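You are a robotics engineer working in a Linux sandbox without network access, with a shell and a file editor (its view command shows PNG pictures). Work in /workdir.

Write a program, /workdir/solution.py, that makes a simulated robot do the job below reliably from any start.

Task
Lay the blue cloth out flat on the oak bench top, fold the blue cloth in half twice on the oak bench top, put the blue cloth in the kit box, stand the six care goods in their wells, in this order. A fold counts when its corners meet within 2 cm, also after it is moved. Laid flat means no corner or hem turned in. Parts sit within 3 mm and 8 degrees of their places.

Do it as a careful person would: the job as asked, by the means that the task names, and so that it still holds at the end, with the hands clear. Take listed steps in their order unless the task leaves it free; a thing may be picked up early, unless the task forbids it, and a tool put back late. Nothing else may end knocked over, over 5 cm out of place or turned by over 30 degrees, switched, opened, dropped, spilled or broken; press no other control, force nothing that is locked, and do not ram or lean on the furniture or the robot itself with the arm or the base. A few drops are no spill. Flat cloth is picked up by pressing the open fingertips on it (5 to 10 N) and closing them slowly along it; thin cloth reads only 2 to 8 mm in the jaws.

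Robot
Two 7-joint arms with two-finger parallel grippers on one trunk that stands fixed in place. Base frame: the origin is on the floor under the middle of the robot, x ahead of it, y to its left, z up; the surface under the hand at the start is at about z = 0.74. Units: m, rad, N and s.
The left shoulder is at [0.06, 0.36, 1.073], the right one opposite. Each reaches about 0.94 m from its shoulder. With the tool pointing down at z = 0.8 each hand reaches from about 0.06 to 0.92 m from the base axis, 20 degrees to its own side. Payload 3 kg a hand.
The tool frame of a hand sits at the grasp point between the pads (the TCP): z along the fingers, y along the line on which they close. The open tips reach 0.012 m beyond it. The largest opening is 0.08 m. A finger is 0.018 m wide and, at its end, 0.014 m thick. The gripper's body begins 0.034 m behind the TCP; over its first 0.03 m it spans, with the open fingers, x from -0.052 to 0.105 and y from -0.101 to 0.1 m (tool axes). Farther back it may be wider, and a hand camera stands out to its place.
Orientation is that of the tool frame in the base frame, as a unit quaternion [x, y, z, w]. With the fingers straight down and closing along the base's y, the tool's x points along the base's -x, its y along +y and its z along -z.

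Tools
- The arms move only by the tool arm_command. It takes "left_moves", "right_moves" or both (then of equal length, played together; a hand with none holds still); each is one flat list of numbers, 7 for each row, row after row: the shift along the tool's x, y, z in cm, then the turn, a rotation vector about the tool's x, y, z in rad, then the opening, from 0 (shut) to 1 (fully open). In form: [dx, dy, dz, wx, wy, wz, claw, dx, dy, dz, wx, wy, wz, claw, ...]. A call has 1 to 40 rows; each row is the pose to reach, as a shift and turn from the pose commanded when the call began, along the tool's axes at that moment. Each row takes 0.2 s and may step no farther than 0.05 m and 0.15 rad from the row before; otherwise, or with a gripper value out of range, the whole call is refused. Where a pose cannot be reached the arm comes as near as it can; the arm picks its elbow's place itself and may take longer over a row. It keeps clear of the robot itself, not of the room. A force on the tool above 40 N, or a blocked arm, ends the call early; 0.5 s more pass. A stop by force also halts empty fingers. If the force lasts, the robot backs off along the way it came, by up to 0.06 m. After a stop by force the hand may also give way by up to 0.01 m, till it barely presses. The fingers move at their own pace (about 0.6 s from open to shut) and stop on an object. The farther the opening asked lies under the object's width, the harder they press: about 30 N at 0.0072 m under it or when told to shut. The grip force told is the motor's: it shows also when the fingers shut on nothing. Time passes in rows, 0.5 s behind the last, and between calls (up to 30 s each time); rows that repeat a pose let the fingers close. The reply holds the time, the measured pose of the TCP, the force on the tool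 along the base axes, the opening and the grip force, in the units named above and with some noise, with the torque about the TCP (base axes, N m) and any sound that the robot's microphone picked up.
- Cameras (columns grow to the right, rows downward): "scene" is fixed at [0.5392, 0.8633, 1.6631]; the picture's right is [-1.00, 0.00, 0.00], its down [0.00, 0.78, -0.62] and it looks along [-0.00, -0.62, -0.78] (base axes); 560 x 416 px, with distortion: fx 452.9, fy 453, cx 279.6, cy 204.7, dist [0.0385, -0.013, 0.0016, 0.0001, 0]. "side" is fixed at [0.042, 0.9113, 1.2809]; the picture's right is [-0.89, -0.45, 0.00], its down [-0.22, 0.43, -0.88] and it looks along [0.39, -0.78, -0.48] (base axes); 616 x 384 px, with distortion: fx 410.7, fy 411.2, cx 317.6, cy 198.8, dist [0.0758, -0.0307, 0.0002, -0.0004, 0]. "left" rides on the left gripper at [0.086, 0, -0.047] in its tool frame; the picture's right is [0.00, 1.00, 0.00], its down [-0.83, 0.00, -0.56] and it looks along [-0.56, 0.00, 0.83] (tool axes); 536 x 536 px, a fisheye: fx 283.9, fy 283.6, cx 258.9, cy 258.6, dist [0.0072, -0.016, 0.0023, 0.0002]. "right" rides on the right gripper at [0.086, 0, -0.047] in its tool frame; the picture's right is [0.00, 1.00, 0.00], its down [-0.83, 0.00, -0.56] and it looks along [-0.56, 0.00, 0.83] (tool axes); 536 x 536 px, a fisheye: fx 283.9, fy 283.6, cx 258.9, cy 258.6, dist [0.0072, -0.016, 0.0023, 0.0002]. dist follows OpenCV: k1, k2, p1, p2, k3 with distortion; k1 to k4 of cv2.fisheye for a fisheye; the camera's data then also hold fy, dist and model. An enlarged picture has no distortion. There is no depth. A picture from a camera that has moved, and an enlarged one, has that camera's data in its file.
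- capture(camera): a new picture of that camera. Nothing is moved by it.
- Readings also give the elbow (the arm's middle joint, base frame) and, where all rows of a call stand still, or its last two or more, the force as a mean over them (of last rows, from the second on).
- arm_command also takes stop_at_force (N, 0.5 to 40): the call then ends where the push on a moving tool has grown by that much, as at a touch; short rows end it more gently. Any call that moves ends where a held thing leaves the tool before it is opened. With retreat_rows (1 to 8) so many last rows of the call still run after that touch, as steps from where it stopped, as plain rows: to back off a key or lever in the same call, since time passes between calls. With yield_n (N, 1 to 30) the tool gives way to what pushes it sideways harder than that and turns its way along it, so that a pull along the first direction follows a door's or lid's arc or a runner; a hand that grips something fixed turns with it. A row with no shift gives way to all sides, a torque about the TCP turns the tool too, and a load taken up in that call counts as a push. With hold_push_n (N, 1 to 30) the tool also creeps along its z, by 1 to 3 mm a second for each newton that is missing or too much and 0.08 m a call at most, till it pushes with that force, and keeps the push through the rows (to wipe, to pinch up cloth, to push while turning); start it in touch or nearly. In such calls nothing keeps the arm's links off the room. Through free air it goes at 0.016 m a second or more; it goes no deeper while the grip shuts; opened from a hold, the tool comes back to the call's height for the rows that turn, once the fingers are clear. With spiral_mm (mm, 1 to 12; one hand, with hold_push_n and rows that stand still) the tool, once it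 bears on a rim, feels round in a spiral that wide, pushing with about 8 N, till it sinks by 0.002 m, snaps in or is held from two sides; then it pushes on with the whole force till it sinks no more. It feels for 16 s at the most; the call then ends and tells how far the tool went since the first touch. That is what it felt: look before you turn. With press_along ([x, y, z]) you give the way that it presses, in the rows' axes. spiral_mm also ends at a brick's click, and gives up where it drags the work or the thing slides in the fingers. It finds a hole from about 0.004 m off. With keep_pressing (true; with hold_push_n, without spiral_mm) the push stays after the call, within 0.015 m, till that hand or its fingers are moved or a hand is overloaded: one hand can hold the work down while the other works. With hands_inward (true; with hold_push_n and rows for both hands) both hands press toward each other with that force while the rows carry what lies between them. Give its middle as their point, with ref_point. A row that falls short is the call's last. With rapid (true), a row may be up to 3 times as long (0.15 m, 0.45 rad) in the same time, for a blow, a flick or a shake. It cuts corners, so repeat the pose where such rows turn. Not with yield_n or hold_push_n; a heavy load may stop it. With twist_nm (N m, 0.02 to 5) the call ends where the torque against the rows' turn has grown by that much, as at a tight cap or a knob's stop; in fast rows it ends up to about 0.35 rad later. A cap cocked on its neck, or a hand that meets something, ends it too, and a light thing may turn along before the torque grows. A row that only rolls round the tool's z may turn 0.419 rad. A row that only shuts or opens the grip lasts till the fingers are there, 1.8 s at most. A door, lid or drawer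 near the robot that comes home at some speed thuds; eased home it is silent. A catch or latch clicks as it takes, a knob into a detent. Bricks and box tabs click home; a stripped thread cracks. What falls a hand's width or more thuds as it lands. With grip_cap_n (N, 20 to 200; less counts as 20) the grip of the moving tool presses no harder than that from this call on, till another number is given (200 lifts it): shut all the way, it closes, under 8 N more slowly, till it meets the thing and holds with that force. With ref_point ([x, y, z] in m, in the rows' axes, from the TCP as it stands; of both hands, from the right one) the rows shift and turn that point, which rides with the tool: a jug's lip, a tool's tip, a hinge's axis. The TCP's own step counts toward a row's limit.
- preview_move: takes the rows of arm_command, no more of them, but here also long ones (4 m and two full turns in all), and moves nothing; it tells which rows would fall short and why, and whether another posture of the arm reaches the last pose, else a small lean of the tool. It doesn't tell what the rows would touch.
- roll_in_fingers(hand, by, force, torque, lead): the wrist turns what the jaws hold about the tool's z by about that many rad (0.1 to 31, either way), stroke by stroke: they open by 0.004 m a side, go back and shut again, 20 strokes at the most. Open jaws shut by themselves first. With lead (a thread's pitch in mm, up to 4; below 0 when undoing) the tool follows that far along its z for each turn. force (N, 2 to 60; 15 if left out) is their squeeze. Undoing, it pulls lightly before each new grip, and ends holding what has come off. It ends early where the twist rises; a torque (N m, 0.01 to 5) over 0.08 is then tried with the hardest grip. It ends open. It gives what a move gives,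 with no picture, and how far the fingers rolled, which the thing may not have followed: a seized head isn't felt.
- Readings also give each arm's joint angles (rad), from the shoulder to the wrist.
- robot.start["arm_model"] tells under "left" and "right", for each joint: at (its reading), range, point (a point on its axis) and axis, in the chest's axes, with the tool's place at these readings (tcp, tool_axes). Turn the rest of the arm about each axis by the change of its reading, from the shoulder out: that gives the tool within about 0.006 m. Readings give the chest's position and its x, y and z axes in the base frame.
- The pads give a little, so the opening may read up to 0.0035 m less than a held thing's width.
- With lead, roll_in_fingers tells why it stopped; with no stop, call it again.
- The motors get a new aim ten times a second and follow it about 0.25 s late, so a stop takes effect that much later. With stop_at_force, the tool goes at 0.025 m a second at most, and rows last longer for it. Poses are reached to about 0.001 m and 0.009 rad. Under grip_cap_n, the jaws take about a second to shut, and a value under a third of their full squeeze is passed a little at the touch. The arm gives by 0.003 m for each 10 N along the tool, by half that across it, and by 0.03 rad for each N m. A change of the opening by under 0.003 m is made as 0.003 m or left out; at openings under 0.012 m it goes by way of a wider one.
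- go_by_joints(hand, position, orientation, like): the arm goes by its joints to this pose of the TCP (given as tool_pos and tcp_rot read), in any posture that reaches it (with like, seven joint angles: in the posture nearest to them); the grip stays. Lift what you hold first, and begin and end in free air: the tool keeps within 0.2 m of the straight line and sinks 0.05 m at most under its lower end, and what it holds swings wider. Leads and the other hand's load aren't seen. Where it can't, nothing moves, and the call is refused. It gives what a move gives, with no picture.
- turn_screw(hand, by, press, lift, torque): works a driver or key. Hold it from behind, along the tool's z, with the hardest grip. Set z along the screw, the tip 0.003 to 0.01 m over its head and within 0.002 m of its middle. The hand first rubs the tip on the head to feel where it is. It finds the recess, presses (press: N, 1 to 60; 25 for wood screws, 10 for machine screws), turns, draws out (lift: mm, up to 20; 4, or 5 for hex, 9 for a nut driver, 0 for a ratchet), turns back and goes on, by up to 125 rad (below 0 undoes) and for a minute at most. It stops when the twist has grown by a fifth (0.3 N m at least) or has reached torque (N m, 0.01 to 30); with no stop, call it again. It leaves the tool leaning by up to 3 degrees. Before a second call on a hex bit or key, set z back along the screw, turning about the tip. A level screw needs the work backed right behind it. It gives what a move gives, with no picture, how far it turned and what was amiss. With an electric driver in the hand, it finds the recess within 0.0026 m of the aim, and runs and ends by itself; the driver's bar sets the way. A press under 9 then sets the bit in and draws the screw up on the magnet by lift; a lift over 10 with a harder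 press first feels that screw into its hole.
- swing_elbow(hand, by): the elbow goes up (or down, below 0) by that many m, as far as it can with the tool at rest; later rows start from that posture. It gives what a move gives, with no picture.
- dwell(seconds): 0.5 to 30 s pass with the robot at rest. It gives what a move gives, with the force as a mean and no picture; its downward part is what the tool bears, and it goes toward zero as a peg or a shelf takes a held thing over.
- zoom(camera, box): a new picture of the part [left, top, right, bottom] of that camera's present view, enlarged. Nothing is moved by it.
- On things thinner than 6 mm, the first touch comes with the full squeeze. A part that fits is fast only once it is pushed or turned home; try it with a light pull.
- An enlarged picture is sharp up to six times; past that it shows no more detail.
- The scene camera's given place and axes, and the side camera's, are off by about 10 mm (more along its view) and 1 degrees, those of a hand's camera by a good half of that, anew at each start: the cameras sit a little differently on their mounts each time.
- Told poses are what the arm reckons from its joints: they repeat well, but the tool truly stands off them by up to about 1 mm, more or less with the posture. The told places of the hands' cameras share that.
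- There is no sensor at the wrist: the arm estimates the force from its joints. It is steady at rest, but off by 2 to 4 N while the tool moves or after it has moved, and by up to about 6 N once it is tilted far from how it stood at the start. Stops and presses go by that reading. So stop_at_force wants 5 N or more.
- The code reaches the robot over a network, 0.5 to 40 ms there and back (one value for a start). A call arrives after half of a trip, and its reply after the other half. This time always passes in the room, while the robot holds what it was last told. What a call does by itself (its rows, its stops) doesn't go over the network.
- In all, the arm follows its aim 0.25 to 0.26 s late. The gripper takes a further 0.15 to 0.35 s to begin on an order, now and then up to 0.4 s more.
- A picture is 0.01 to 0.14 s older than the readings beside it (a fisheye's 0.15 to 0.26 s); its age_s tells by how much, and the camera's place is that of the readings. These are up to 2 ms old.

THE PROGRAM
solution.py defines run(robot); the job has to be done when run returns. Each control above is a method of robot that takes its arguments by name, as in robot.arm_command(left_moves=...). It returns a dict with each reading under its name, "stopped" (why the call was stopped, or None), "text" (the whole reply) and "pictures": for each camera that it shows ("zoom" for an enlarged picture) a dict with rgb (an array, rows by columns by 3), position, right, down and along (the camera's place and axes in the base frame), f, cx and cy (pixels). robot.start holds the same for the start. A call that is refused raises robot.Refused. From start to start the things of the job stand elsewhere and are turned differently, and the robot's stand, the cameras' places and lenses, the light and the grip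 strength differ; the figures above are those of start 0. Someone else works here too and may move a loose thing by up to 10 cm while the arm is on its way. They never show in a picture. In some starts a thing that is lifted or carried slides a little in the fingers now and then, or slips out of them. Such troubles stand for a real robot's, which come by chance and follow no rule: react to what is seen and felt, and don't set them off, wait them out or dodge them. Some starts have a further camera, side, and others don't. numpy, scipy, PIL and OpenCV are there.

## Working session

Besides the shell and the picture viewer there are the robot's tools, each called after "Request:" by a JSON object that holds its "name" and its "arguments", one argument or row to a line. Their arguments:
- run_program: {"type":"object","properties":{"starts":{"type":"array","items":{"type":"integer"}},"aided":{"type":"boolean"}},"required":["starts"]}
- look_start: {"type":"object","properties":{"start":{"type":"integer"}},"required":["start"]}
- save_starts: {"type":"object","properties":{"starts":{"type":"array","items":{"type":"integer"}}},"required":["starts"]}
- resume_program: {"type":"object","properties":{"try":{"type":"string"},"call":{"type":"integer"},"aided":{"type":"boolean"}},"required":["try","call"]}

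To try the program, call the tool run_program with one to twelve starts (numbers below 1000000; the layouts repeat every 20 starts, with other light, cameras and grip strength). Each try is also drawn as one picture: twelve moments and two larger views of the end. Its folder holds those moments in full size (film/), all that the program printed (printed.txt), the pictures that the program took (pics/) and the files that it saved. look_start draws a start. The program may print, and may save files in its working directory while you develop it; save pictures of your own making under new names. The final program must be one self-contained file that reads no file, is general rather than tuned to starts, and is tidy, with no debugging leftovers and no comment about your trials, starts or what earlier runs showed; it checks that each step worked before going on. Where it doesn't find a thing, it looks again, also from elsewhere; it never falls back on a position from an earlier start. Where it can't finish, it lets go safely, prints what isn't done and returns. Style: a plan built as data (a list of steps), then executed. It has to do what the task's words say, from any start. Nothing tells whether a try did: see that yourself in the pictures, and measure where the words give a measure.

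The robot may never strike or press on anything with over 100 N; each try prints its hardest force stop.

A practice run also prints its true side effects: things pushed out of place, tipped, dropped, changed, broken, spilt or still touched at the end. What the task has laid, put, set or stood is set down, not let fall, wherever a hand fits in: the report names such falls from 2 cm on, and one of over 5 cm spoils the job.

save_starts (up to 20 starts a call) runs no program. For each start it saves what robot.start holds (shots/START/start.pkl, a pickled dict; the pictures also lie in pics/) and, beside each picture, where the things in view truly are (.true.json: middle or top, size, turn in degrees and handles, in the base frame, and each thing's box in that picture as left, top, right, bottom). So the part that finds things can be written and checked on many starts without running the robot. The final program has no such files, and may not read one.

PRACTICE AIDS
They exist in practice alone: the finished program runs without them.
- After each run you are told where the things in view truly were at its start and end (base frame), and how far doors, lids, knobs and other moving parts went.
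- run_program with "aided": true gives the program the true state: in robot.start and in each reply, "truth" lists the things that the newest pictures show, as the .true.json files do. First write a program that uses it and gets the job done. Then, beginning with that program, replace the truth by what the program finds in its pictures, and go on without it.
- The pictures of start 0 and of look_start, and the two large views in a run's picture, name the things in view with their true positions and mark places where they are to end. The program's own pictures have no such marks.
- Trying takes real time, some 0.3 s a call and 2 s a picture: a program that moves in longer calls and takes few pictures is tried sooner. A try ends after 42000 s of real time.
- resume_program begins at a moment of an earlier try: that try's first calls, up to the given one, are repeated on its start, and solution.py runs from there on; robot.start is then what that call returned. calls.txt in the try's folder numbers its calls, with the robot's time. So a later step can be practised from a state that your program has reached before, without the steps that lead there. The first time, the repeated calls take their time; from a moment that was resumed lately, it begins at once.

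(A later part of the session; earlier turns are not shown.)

```bash
cd /workdir; cat src/d_shape.py src/h_plan.py; cat dev/hooks.py dev/res.py dev/full.py dev/x.py dev/x_gather.py; cat queue.txt
```

```text
# ---------------------------------------------------------------- the cloth's outline

CLOTH_SIDE = 0.285
BLUNT = 0.0095                  # a corner that falls this short is turned in
STEP = 0.002                    # between the points of an outline

# inward: heading of the bisector; squareness: near 1 for a right angle with straight legs
Vertex = namedtuple("Vertex", "index xy inward angle squareness")
# xy: where two hems would meet; short: how far before that the cloth ends
Tip = namedtuple("Tip", "xy outward short")


def cross(a, b):
    return a[..., 0] * b[..., 1] - a[..., 1] * b[..., 0]


class Shape:
    """The outline of the cloth from above, counter-clockwise."""

    def __init__(self, outline):
        ring = np.vstack([outline, outline[:1]])
        run = np.r_[0, np.cumsum(norm(np.diff(ring, axis=0)))]
        points = np.array([np.interp(np.arange(0, run[-1], STEP), run, column) for column in ring.T]).T
        area = cross(points, np.roll(points, -1, 0)).sum() / 2
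        self.points, self.area = points[::int(np.sign(area))], abs(area)
        self.share = self.area / CLOTH_SIDE ** 2
        moments = cv2.moments(np.float32(self.points))
        self.middle = np.array([moments["m10"], moments["m01"]]) / moments["m00"]
        self.frame = frame = cv2.boxPoints(cv2.minAreaRect(np.float32(self.points * 1000))) / 1000
        self.centre = frame.mean(0)
        self.sides = sorted((frame[1] - frame[0], frame[2] - frame[1]), key=norm)
        self.missing = norm(frame[:, None] - self.points).min(1).max()      # of the worst corner of the frame
        self.vertices = self.find_vertices()
        self.corners = [max(self.vertices, key=lambda v: v.xy @ (corner - self.centre), default=None) for corner in frame]

    def stretch(self, first, last):
        return self.points[np.arange(first, last + 1) % len(self.points)]

    def find_vertices(self, leg=14):
        ahead, behind = (np.roll(self.points, k, 0) - self.points for k in (-leg, leg))
        angle = np.arctan2(cross(ahead, behind), (ahead * behind).sum(1)) % (2 * np.pi)
        sharpest = np.min([np.roll(angle, k) for k in range(-leg, leg + 1)], axis=0)
        vertices = []
        for i in np.flatnonzero((angle == sharpest) & (angle < 2.4)):
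            legs = [self.stretch(i + 2, i + 25), self.stretch(i - 25, i - 2)[::-1]]
            opening = (heading(legs[1][-1] - legs[1][0]) - heading(legs[0][-1] - legs[0][0])) % (2 * np.pi)
            squareness = np.exp(-((opening - np.pi / 2) / 0.35) ** 2 - (max(map(bulge, legs)) / 0.005) ** 2)
            vertices.append(Vertex(i, self.points[i], heading(ahead[i]) + angle[i] / 2, angle[i], squareness))
        return vertices

    def bulge_between(self, a, b):
        """How far the outline strays from the straight line between two vertices, on the nearer way round."""
        i, j = sorted((a.index, b.index))
        return min(bulge(self.stretch(i, j)), bulge(self.stretch(j, i + len(self.points))))

    def spans(self, apart):
        """The lengths between corners that are so many apart: 1 for the hems, 2 for the diagonals."""
        places = np.array([corner.xy for corner in self.corners])
        return norm(places - np.roll(places, -apart, 0))

    def lies_open(self):
        """Whether it all but fills a rectangle of about its own size."""
        short, long = norm(np.array(self.sides))
        return (self.share > 0.68 and self.area > 0.86 * short * long and long < CLOTH_SIDE + 0.035
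                and len(self.vertices) >= 4 and self.missing < 0.06)

    def is_nearly_square(self):
        return self.lies_open() and self.share > 0.86 and self.spans(1).min() > 0.17

    def tip_at(self, corner):
        """Extends the two hems near a corner of the frame until they meet."""
        outward = unit(heading(corner - self.centre))
        away = norm(self.points - corner)
        near = self.points[np.abs(away - max(0.075, 0.04 + 1.45 * away.min())) < 0.03]
        hems = [near[side * cross(near - corner, outward) > 0] for side in (1, -1)]
        (p, u), (q, v) = ((hem.mean(0), np.linalg.svd(hem - hem.mean(0))[2][0]) for hem in hems)
        meet = p + u * cross(q - p, v) / cross(u, v)
        return Tip(meet, outward, float(((meet - self.points) @ outward).min()))

    def tips(self):
        return [self.tip_at(corner) for corner in self.frame]

    def flaps(self):
        """The tips at which a cloth that lies open is turned in."""
        return [tip for tip in self.tips() if tip.short > BLUNT] if self.lies_open() else []

    def middle_lines(self):
        """The middle of the four corners, and the two lines that join the middles of opposite hems."""
        places = np.array([corner.xy for corner in self.corners])
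        middles = (places + np.roll(places, -1, 0)) / 2
        return places.mean(0), middles[:2] - middles[2:]

    def is_flat(self, slack):
        """Whether all four tips show, and no hem or diagonal is short by more than this."""
        return (self.is_nearly_square() and self.share > 0.93 and max(tip.short for tip in self.tips()) < BLUNT
                and max(corner.angle for corner in self.corners) < 2.0 and self.spans(1).min() > CLOTH_SIDE - slack
                and self.spans(2).min() > np.sqrt(2) * (CLOTH_SIDE - slack))

    def is_oblong(self, short, long, within):
        """Whether it fills a rectangle of this size out to its corners."""
        size = norm(np.array(self.sides))
        return bool(len(self.vertices) >= 4 and np.abs(size - [short, long]).max() < within
                    and self.missing < within + 0.004 and self.area > (size[0] - within) * (size[1] - within))

    def is_pack(self, within):
        """Whether it is the square that four quarters make when they lie on each other."""
        return self.is_oblong(CLOTH_SIDE / 2, CLOTH_SIDE / 2, within) and self.missing < within + 0.0015


def bulge(points):
    chord = points[-1] - points[0]
    return np.abs(cross(points - points[0], chord)).max() / max(norm(chord), 1e-6)


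def leg_towards(vertex, other):
    """The heading of that leg of a vertex which points more towards the other vertex."""
    return vertex.inward + vertex.angle / 2 * np.sign(wrap(heading(other.xy - vertex.xy) - vertex.inward))


def pair_merit(shape, a, b):
    """How likely two vertices are the ends of one hem."""
    length = norm(a.xy - b.xy)
    hem = np.exp(-(shape.bulge_between(a, b) / 0.025) ** 2 - ((length - CLOTH_SIDE + 0.005) / 0.03) ** 2)
    pointed = sum(min(2.4 - vertex.angle, 0.8) for vertex in (a, b))
    in_line = sum(np.exp(-(wrap(leg_towards(v, w) - heading(w.xy - v.xy)) / 0.35) ** 2) for v, w in ((a, b), (b, a)))
    return a.squareness + b.squareness + 2 * hem + 0.5 * pointed + 0.4 * in_line + 2 * (1 - abs(length / CLOTH_SIDE - 1))


# ---------------------------------------------------------------- the plan

# undo: how to let go after a failure; back: how many steps earlier to begin again; vital: later steps depend on it
Step = namedtuple("Step", "name action undo tries back vital", defaults=(3, 0, True))


def make_plan(arms):
    room = Room(arms)
    goods, cloth = Goods(arms, room), Cloth(arms, room)
    spreader, folder = Spreader(cloth), Folder(cloth)
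    return [
        Step("look over the bench", room.survey, arms.part_hands),
        *[Step(f"get the {good.name} out of the cloth's way", partial(goods.clear_away, good), goods.let_go,
               tries=5, vital=False) for good in GOODS],
        Step("lay the cloth out flat", spreader.spread, cloth.let_go, tries=1),
        Step("fold the cloth in half", folder.fold_first, cloth.let_go, tries=20, back=1),
        Step("fold the cloth in half again", folder.fold_second, cloth.let_go, tries=20, back=2),
        Step("put the cloth in the kit box", folder.stow, cloth.let_go, tries=20, back=3),
        *[Step(f"stand the {good.name} in its well", partial(goods.stand_in_well, good), goods.let_go,
               tries=5, vital=False) for good in GOODS],
        Step("have every good in its well", goods.check_all, goods.let_go, tries=4, back=len(GOODS), vital=False),
        Step("have the cloth still folded in the box", partial(folder.check_stowed, 0.016), arms.part_hands,
             tries=2, vital=False),
    ]


def execute(plan):
    """Takes the steps in their order, repeating those that fail. Returns the names of those not done."""
    failures, done, index = Counter(), set(), 0
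    while index < len(plan):
        step = plan[index]
        try:
            step.action()
            done.add(index)
            index += 1
        except Trouble as trouble:
            print(f"could not {step.name}: {trouble}")
            with suppress(Trouble):
                step.undo()
            failures[index] += 1
            done -= set(range(index - step.back, index + 1)) if step.vital else {index}
            if failures[index] < step.tries:
                index -= step.back
            elif step.vital:
                break
            else:
                failures[index] = 0
                index += 1
    return [step.name for index, step in enumerate(plan) if index not in done]


def run(robot):
    arms = Arms(robot)
    left_undone = execute(make_plan(arms))
    with suppress(Trouble):
        arms.travel({hand: parked(hand) for hand in HANDS})
    print("not done: " + "; ".join(left_undone) if left_undone else "the job is done")

# ================= development hooks
import time as _time, pickle as _pickle
_T0=_time.time(); _N=[0,0]; _ARMS=[None]; TAG=['']
_print=print
def log(*a):
    with open('log.txt','a') as f, np.printoptions(precision=4,suppress=True,linewidth=200): _print(*a,file=f)
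def truth(name):
    for t in _ARMS[0].readings.get('truth') or []:
        if t['name']==name: return t
_TR={}
_call=Arms.call
def _logged(self,control,**kw):
    _ARMS[0]=self
    try: r=_call(self,control,**kw)
    except Trouble as e:
        log('REFUSED',control,e); raise
    _N[0]+=1
    for t in r.get('truth') or []: _TR[t['name']]=t
    if control in('capture','zoom'):
        _N[1]+=1; cam=kw['camera']; c=truth('blue cloth')
        _pickle.dump({'pic':r['pictures'][cam if control=='capture' else 'zoom'],'cloth':c,'mount':self.mount.get(cam),'truth':r.get('truth'),'st':{k:v for k,v in self.readings.items() if k not in('pictures','text','truth')}},open(f'snap{_N[1]:03d}_{TAG[0]}_{cam}.pkl','wb'))
        log(f'#{_N[0]} snap{_N[1]} {cam} {TAG[0]}',(c.get('own_corners'),c.get('lies_open'),c.get('top_z')) if c else '')
    else:
        hs=[h for h in HANDS if h+'_moves' in kw or kw.get('hand')==h]
        n=max([len(kw.get(h+'_moves',[]))//7 for h in HANDS])
        msg=f"#{_N[0]} {control if control!='arm_command' else ''} n={n} {({k:v for k,v in kw.items() if 'moves' not in k and k not in('like','position','orientation','press_along')}) or ''} real={_time.time()-_T0:.0f} clk={r.get('clock')}"
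        if control=='preview_move': msg+=' '+r['text']
        else:
            for h in hs: msg+=f" {h[0].upper()}={np.round(self.pose(h)[:6],4).tolist()} F={r.get(h+'_force')} o={r.get(h+'_opening')} g={r.get(h+'_gripper_force')} e={r.get(h+'_elbow')[1]} q3={r.get(h+'_joint angles')[2]}"
            if r.get('stopped'): msg+=' STOP '+str(r['stopped'])[:200]
            extra=[l for l in r['text'].split('\n') if any(w in l for w in('short','reach','sound','heard','limit','left the')) and not r.get('stopped')]
            if extra: msg+='\nTEXT '+' | '.join(extra)[:400]
        log(msg)
    return r
Arms.call=_logged
_STARTS={(0.6581,0.2306):0,(0.4804,0.0669):1,(0.483,0.0473):2,(0.5956,0.2632):3,(0.676,0.1743):4,(0.5148,0.1834):5,(0.4802,0.0689):6,(0.5914,0.1984):7,(0.4807,0.2654):8,(0.5423,0.1109):9,(0.6035,0.1539):10,(0.6719,0.0375):11,(0.5235,0.2892):12,(0.5981,0.2269):13,(0.5152,0.0684):14,(0.603,0.1384):15,(0.4085,-0.0387):16,(0.4698,0.2728):17,(0.6165,0.19):18,(0.4077,0.0501):19}
def start_id(robot):
    p=np.array(robot.start['left_tool_pos'][:2]); return min(_STARTS.items(),key=lambda kv:np.linalg.norm(p-kv[0]))[1]
def thing(robot,name):
    return [t for t in robot.start['truth'] if t['name']==name][0]

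def report(tag,s=None):
    t=_TR['blue cloth']; c=np.array(t['own_corners'])
    log('SHAPE',tag,*(('area',round(s.area/CLOTH_SIDE**2,3),'frame',np.int32(norm(np.array(s.sides))*1000),'miss',int(s.missing*1000),*((np.int32(s.spans(1)*1000),np.int32(s.spans(2)[:2]*1000)) if s.is_nearly_square() else ()),*(('tips',[round(t.short*1000) for t in s.tips()]) if s.lies_open() else ())) if s else ()),'| open',t['lies_open'],'top',t['top_z'],np.int32([1000*norm(c[i]-c[j]) for i,j in((0,1),(1,2),(2,3),(3,0),(0,2),(1,3))]),np.int32(np.round((c-c.mean(0))[:,:2]*1000)).tolist())
def rebuild(robot,base,gaps=None):
    import glob,re
    a=Arms(robot); room=Room(a); d=f'/workdir/runs/{base}'
    for h in HANDS: a.mount[h]=_pickle.load(open(sorted(glob.glob(f'{d}/snap*see*_{h}.pkl'))[-1],'rb'))['mount']
    l=[l for l in open(d+'/log.txt') if l.startswith('edges')][0]; v=np.array(list(map(float,re.findall(r'-?\d+\.\d*',l))))
    room.edges,room.bay,room.work=v[:4],v[4:6],v[6:8]; a.walls=(v[1]+.005,v[2]-.005)
    room.wells={g:room.bay+[0,-.145] for g in GOODS}
    for f in sorted(glob.glob(f'{d}/snap*.pkl')):
        for t in _pickle.load(open(f,'rb'))['truth'] or []: _TR[t['name']]=t
    room.goods={g:np.array(_TR[g.name]['centre'][:2]) for g in GOODS}
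    C=Cloth(a,room); C.shape=True
    a.asked_gap={h:a.gap(h) if a.gap(h)>.01 else 0.0 for h in HANDS}
    return a,room,C
def variant():
    import fcntl
    with open('/workdir/queue.txt','r+') as f:
        fcntl.flock(f,fcntl.LOCK_EX); L=f.read().strip().split('\n'); f.seek(0); f.truncate(); f.write('\n'.join(L[1:]))
    log('VARIANT',L[0]); return eval('dict('+L[0]+')')
import sys as _sys
V={}
def minutes(): return (_time.time()-_T0)/60
def safely(fn,*a,**k):
    try: fn(*a,**k)
    except Late: raise
    except Exception as e: log('HOOKERR',repr(e))
def after(owner,name,fn):
    f=getattr(owner,name) if owner else globals()[name]
    def g(*a,**k):
        r=f(*a,**k); safely(fn,r,*a,**k); return r
    setattr(owner,name,g) if owner else globals().__setitem__(name,g)
def before(owner,name,fn):
    f=getattr(owner,name)
    def g(*a,**k): safely(fn,*a,**k); return f(*a,**k)
    setattr(owner,name,g)
def found(good,p):
    t=_TR.get(good.name)
    if t: log('found',good.name,'stands' if stands(p) else 'lies','fit',round(p.fit,2),'err',np.round((middle_of_good(good,p)-t['centre'])*1000,1),'tilt',t.get('tilt'),round(np.degrees(np.arccos(p.axis[2]))),'yaw',t.get('yaw'),round(np.degrees(heading(p.axis))))
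_K=[0]; _ACT=['']
def _seen(s,*a,**k):
    who=_sys._getframe(3).f_code.co_name; up=_sys._getframe(4).f_code.co_name
    tag={'fold_first':'f1','check_stowed':'box','fold_second':'f2'}.get(who)
    if not tag: tag=_K[0]; _K[0]+=1
    if 'blue cloth' in _TR: report(tag,s)
after(Cloth,'see',_seen)
after(Room,'survey',lambda r,s:log('edges',s.edges,'bay',s.bay,'work',s.work))
after(None,'locate',lambda r,v,g,*a:found(g,r))
after(None,'fit_slide',lambda r,v,g,f:log('slide',round((r.foot-f)[2]*1000),'fit',round(r.fit,2)))
after(Room,'follow_box',lambda r,*a,**k:log('follow',r))
after(None,'fit_level',lambda r,s,p:_sys._getframe(3).f_code.co_name=='hover_over' and found(s[0].good,r))
before(Goods,'grip',lambda s,pl,p,h:log('pick',h.good.name,np.array(p[:6]),h[1:]))
before(Goods,'release',lambda s:log('release',np.array(s.arms.pose('right')[:3])))
before(Cloth,'check_hold',lambda s,hs:log('hold',{h:s.arms.gap(h) for h in hs}))
before(Spreader,'stroke',lambda s,e:_ACT.__setitem__(0,('BRUSH ' if max(t.short for t in e)>BLUNT else 'SMOOTH ')+str([round(t.short*1000) for t in e])+f' D={norm(e[0].xy-e[1].xy)*1000:.0f}'))
after(Cloth,'gather',lambda r,s,p:log('GATHER',s.arms.gap('left'),s.arms.gap('right'),np.array(p['left'][:4])))
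before(Spreader,'tow',lambda s,sh,aloft:_ACT.__setitem__(0,f'TOW {aloft}'))
before(Spreader,'stretch_and_lay',lambda s,sh,p,o:_ACT.__setitem__(0,f'LAY {o} {s.stalls}'))
def _down(s,poses,*a): log(_ACT[0] or 'DOWN',[np.array(p[:4]) for p in (poses or {}).values()]); _ACT[0]=''
before(Cloth,'come_down',_down)
after(Folder,'easiest',lambda r,*a:log('EASIEST',r))
def print(*a): _print(*a); log('TROUBLE' if a[0].startswith('while') else 'FAILED' if a[0].startswith('could') else 'RESULT',*a)
class Late(Exception): pass
def _late(*a):
    if minutes()>V.get('limit',85): raise Late
before(Spreader,'rehang',_late); before(Spreader,'stroke',_late)
def traced(plan):
    def act(step):
        log('STEP',step.name,'call',_N[0]); TAG[0]='see_'+'-'.join(step.name.split()[:3:2]+step.name.split()[-1:]); step.action()
    return [s._replace(action=partial(act,s)) for s in plan]
def topple(a,room,G,C,seed):
    R='right'; rng=np.random.default_rng(seed)
    s=C.see(); poses=C.pinch_one('left',s.middle,0.,.05,(0,.5,-.5,1,-1)); C.pinch(poses); a.go(C.carry(poses,[(s.middle,.2,0),(room.work+[0,.38],.1,0),(room.work+[0,.38],.04,0)])); a.set_gap(['left'],.05)
    for k,g in enumerate(GOODS):
        TAG[0]='top'
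        try:
            G.pick(g,G.find(g)); p=a.pose(R); xy=xy_of(p)+(room.wells[g]-xy_of(p))*rng.uniform(.2,1.1); xy[0]=max(xy[0],room.edges[0]+.15)
            a.reach(within_reach(R,pitched(xy,.85,p.yaw,.5,0.))); a.set_gap([R],.07); a.call('dwell',seconds=2); a.look(R); log('LYING',_TR[g.name])
        except Trouble as e: log('TOPPLE',e)
def run(robot):
    V.update(variant()); a=Arms(robot); plan=make_plan(a); room=plan[0].action.__self__; G=plan[-2].action.__self__; C=plan[7].action.__self__.cloth; plan=traced(plan)
    try:
        if V.get('topple'): execute(plan[:1]); topple(a,room,G,C,V['topple']); log('UNDONE',execute(plan[-8:-1]))
        elif V.get('quick'): execute(plan[:1]); C.see(); log('UNDONE',execute(plan[-3:-2]))
        else: log('UNDONE',execute(plan))
    except Late: log('LATE')
    a.travel({h:parked(h) for h in HANDS}); a.call('capture',camera='scene')
    for g in GOODS: t=_TR[g.name]; log('END',g.name,t['centre'],t.get('tilt'),np.round((t['centre'][:2]-room.wells[g])*1000))
    report('end')
def _late2(*a):
    if minutes()>V.get('limit',85)+12: raise Late
before(Goods,'stand_in_well',_late2)
def run(robot):
    V.update(variant()); g=V.get; a,room,C=rebuild(robot,g('base','065_start102')); F=Folder(C); room.look_at_box=lambda:None; R='right'
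    TAG[0]='see'; s=C.shape=C.outline_in(a.look('right')); TAG[0]='hold'; into=unit(room.box_heading())
    xy,way=scoop_spot(s,into); pose=C.pinch_poses(R,xy,heading(way)+np.pi/2,SCOOP_GAP)[0][1]; turn=wrap(heading(into)-heading(way))
    C.come_down({R:leant(pose,-.12*way)},PRESS+.004)
    C.rub({R:-way*SCOOP_GAP/2},g('grip',.003),g('rows',6),6,rest=6); a.look(R)
    for st in [(xy+.015*way,.055,0)]+[(room.bay+into*al,h,turn) for al,h in ((-.11,.067),(-.02,.067),(.045,.028),(.062,.023))]:
        a.go({R:[C.carry({R:pose},[st])[R][0]._replace(gap=g('grip'))]},step=.02); a.look(R)
    a.set_gap([R],.024); C.rise([R]); TAG[0]='see'; C.see(room.bay)
def corners(): return np.array(_TR['blue cloth']['own_corners'])
def I(v): return np.int32(np.round(np.array(v)*1000)).tolist()
def run(robot):
    V.update(variant()); g=V.get; a,room,C=rebuild(robot,g('base','065_start102')); F=Folder(C); room.look_at_box=lambda:None
    TAG[0]='see'; s=C.see(room.work-[.05,0]); centre,lines=s.middle_lines(); ridge=wrap(heading(min(lines,key=norm)),SLANT,np.pi); u=unit(ridge); t=unit(ridge+np.pi/2)
    c0=corners(); o=np.argsort(c0[:,:2]@t); (Lb,Ub),(Lt,Ut)=[sorted(x,key=lambda i:c0[i,2]) for x in(o[:2],o[2:])]; o=[Ub,Lb,Lt,Ut]; sg=np.array([1,1,-1,-1])
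    def tell(tag,cam='left'):
        TAG[0]=tag; a.call('capture',camera=cam); c=corners()[o]; d=c-c0[o]
        log('RES',tag.ljust(9),'in',I(sg*(d[:,:2]@t)),'lat',I(d[:,:2]@u),'z',I(c[:,2]-.74),'top',_TR['blue cloth']['top_z'],[a.gap(h) for h in HANDS],'hands',I([(xy_of(a.pose(h))-centre)@t for h in HANDS]),I([a.pose(h).z-.74 for h in HANDS]))
    log('RES oblong',I(-sg*((c0[o,:2]-centre)@t)))
    poses={h:over_bench(pitched(centre+g('shift',0)*t+g('half',.05)*SIDE[h]*u,0,wrap(yaw,middle_yaw(h,centre)),.4,g('gap',.08)),HOVER) for h,yaw in zip(HANDS,(ridge+np.pi,ridge))}
    C.come_down(poses); first=True
    for op,*x in g('steps'):
        if op=='rub': C.rub(dict.fromkeys(poses,STILL),x[0],max(2,int((a.asked_gap['left']-x[0])/.008)+1),x[1] if x[1:] else 20,lead=6 if first else 1,rest=4 if x[0] else 6); first=False
        if op=='lift': C.lift(poses,x[0],step=.006,rest=1)
        if op=='shut': a.set_gap(poses,x[0] if x else 0.)
        if op=='slow': a.move({h:[a.pose(h)._replace(gap=v) for v in np.linspace(a.asked_gap[h],0,x[0])] for h in HANDS},rest=4)
        if op=='side': a.move({h:[shifted(a.pose(h),x[0]*t)] for h in HANDS},step=.006,rest=1)
        tell(op+str(x[0] if x else ''))
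    poses={h:a.pose(h) for h in HANDS}; a.go(C.carry(poses,[(middle_of(poses),.17,0)],a.span()+.002),step=.035,rest=2); tell('hang')
```

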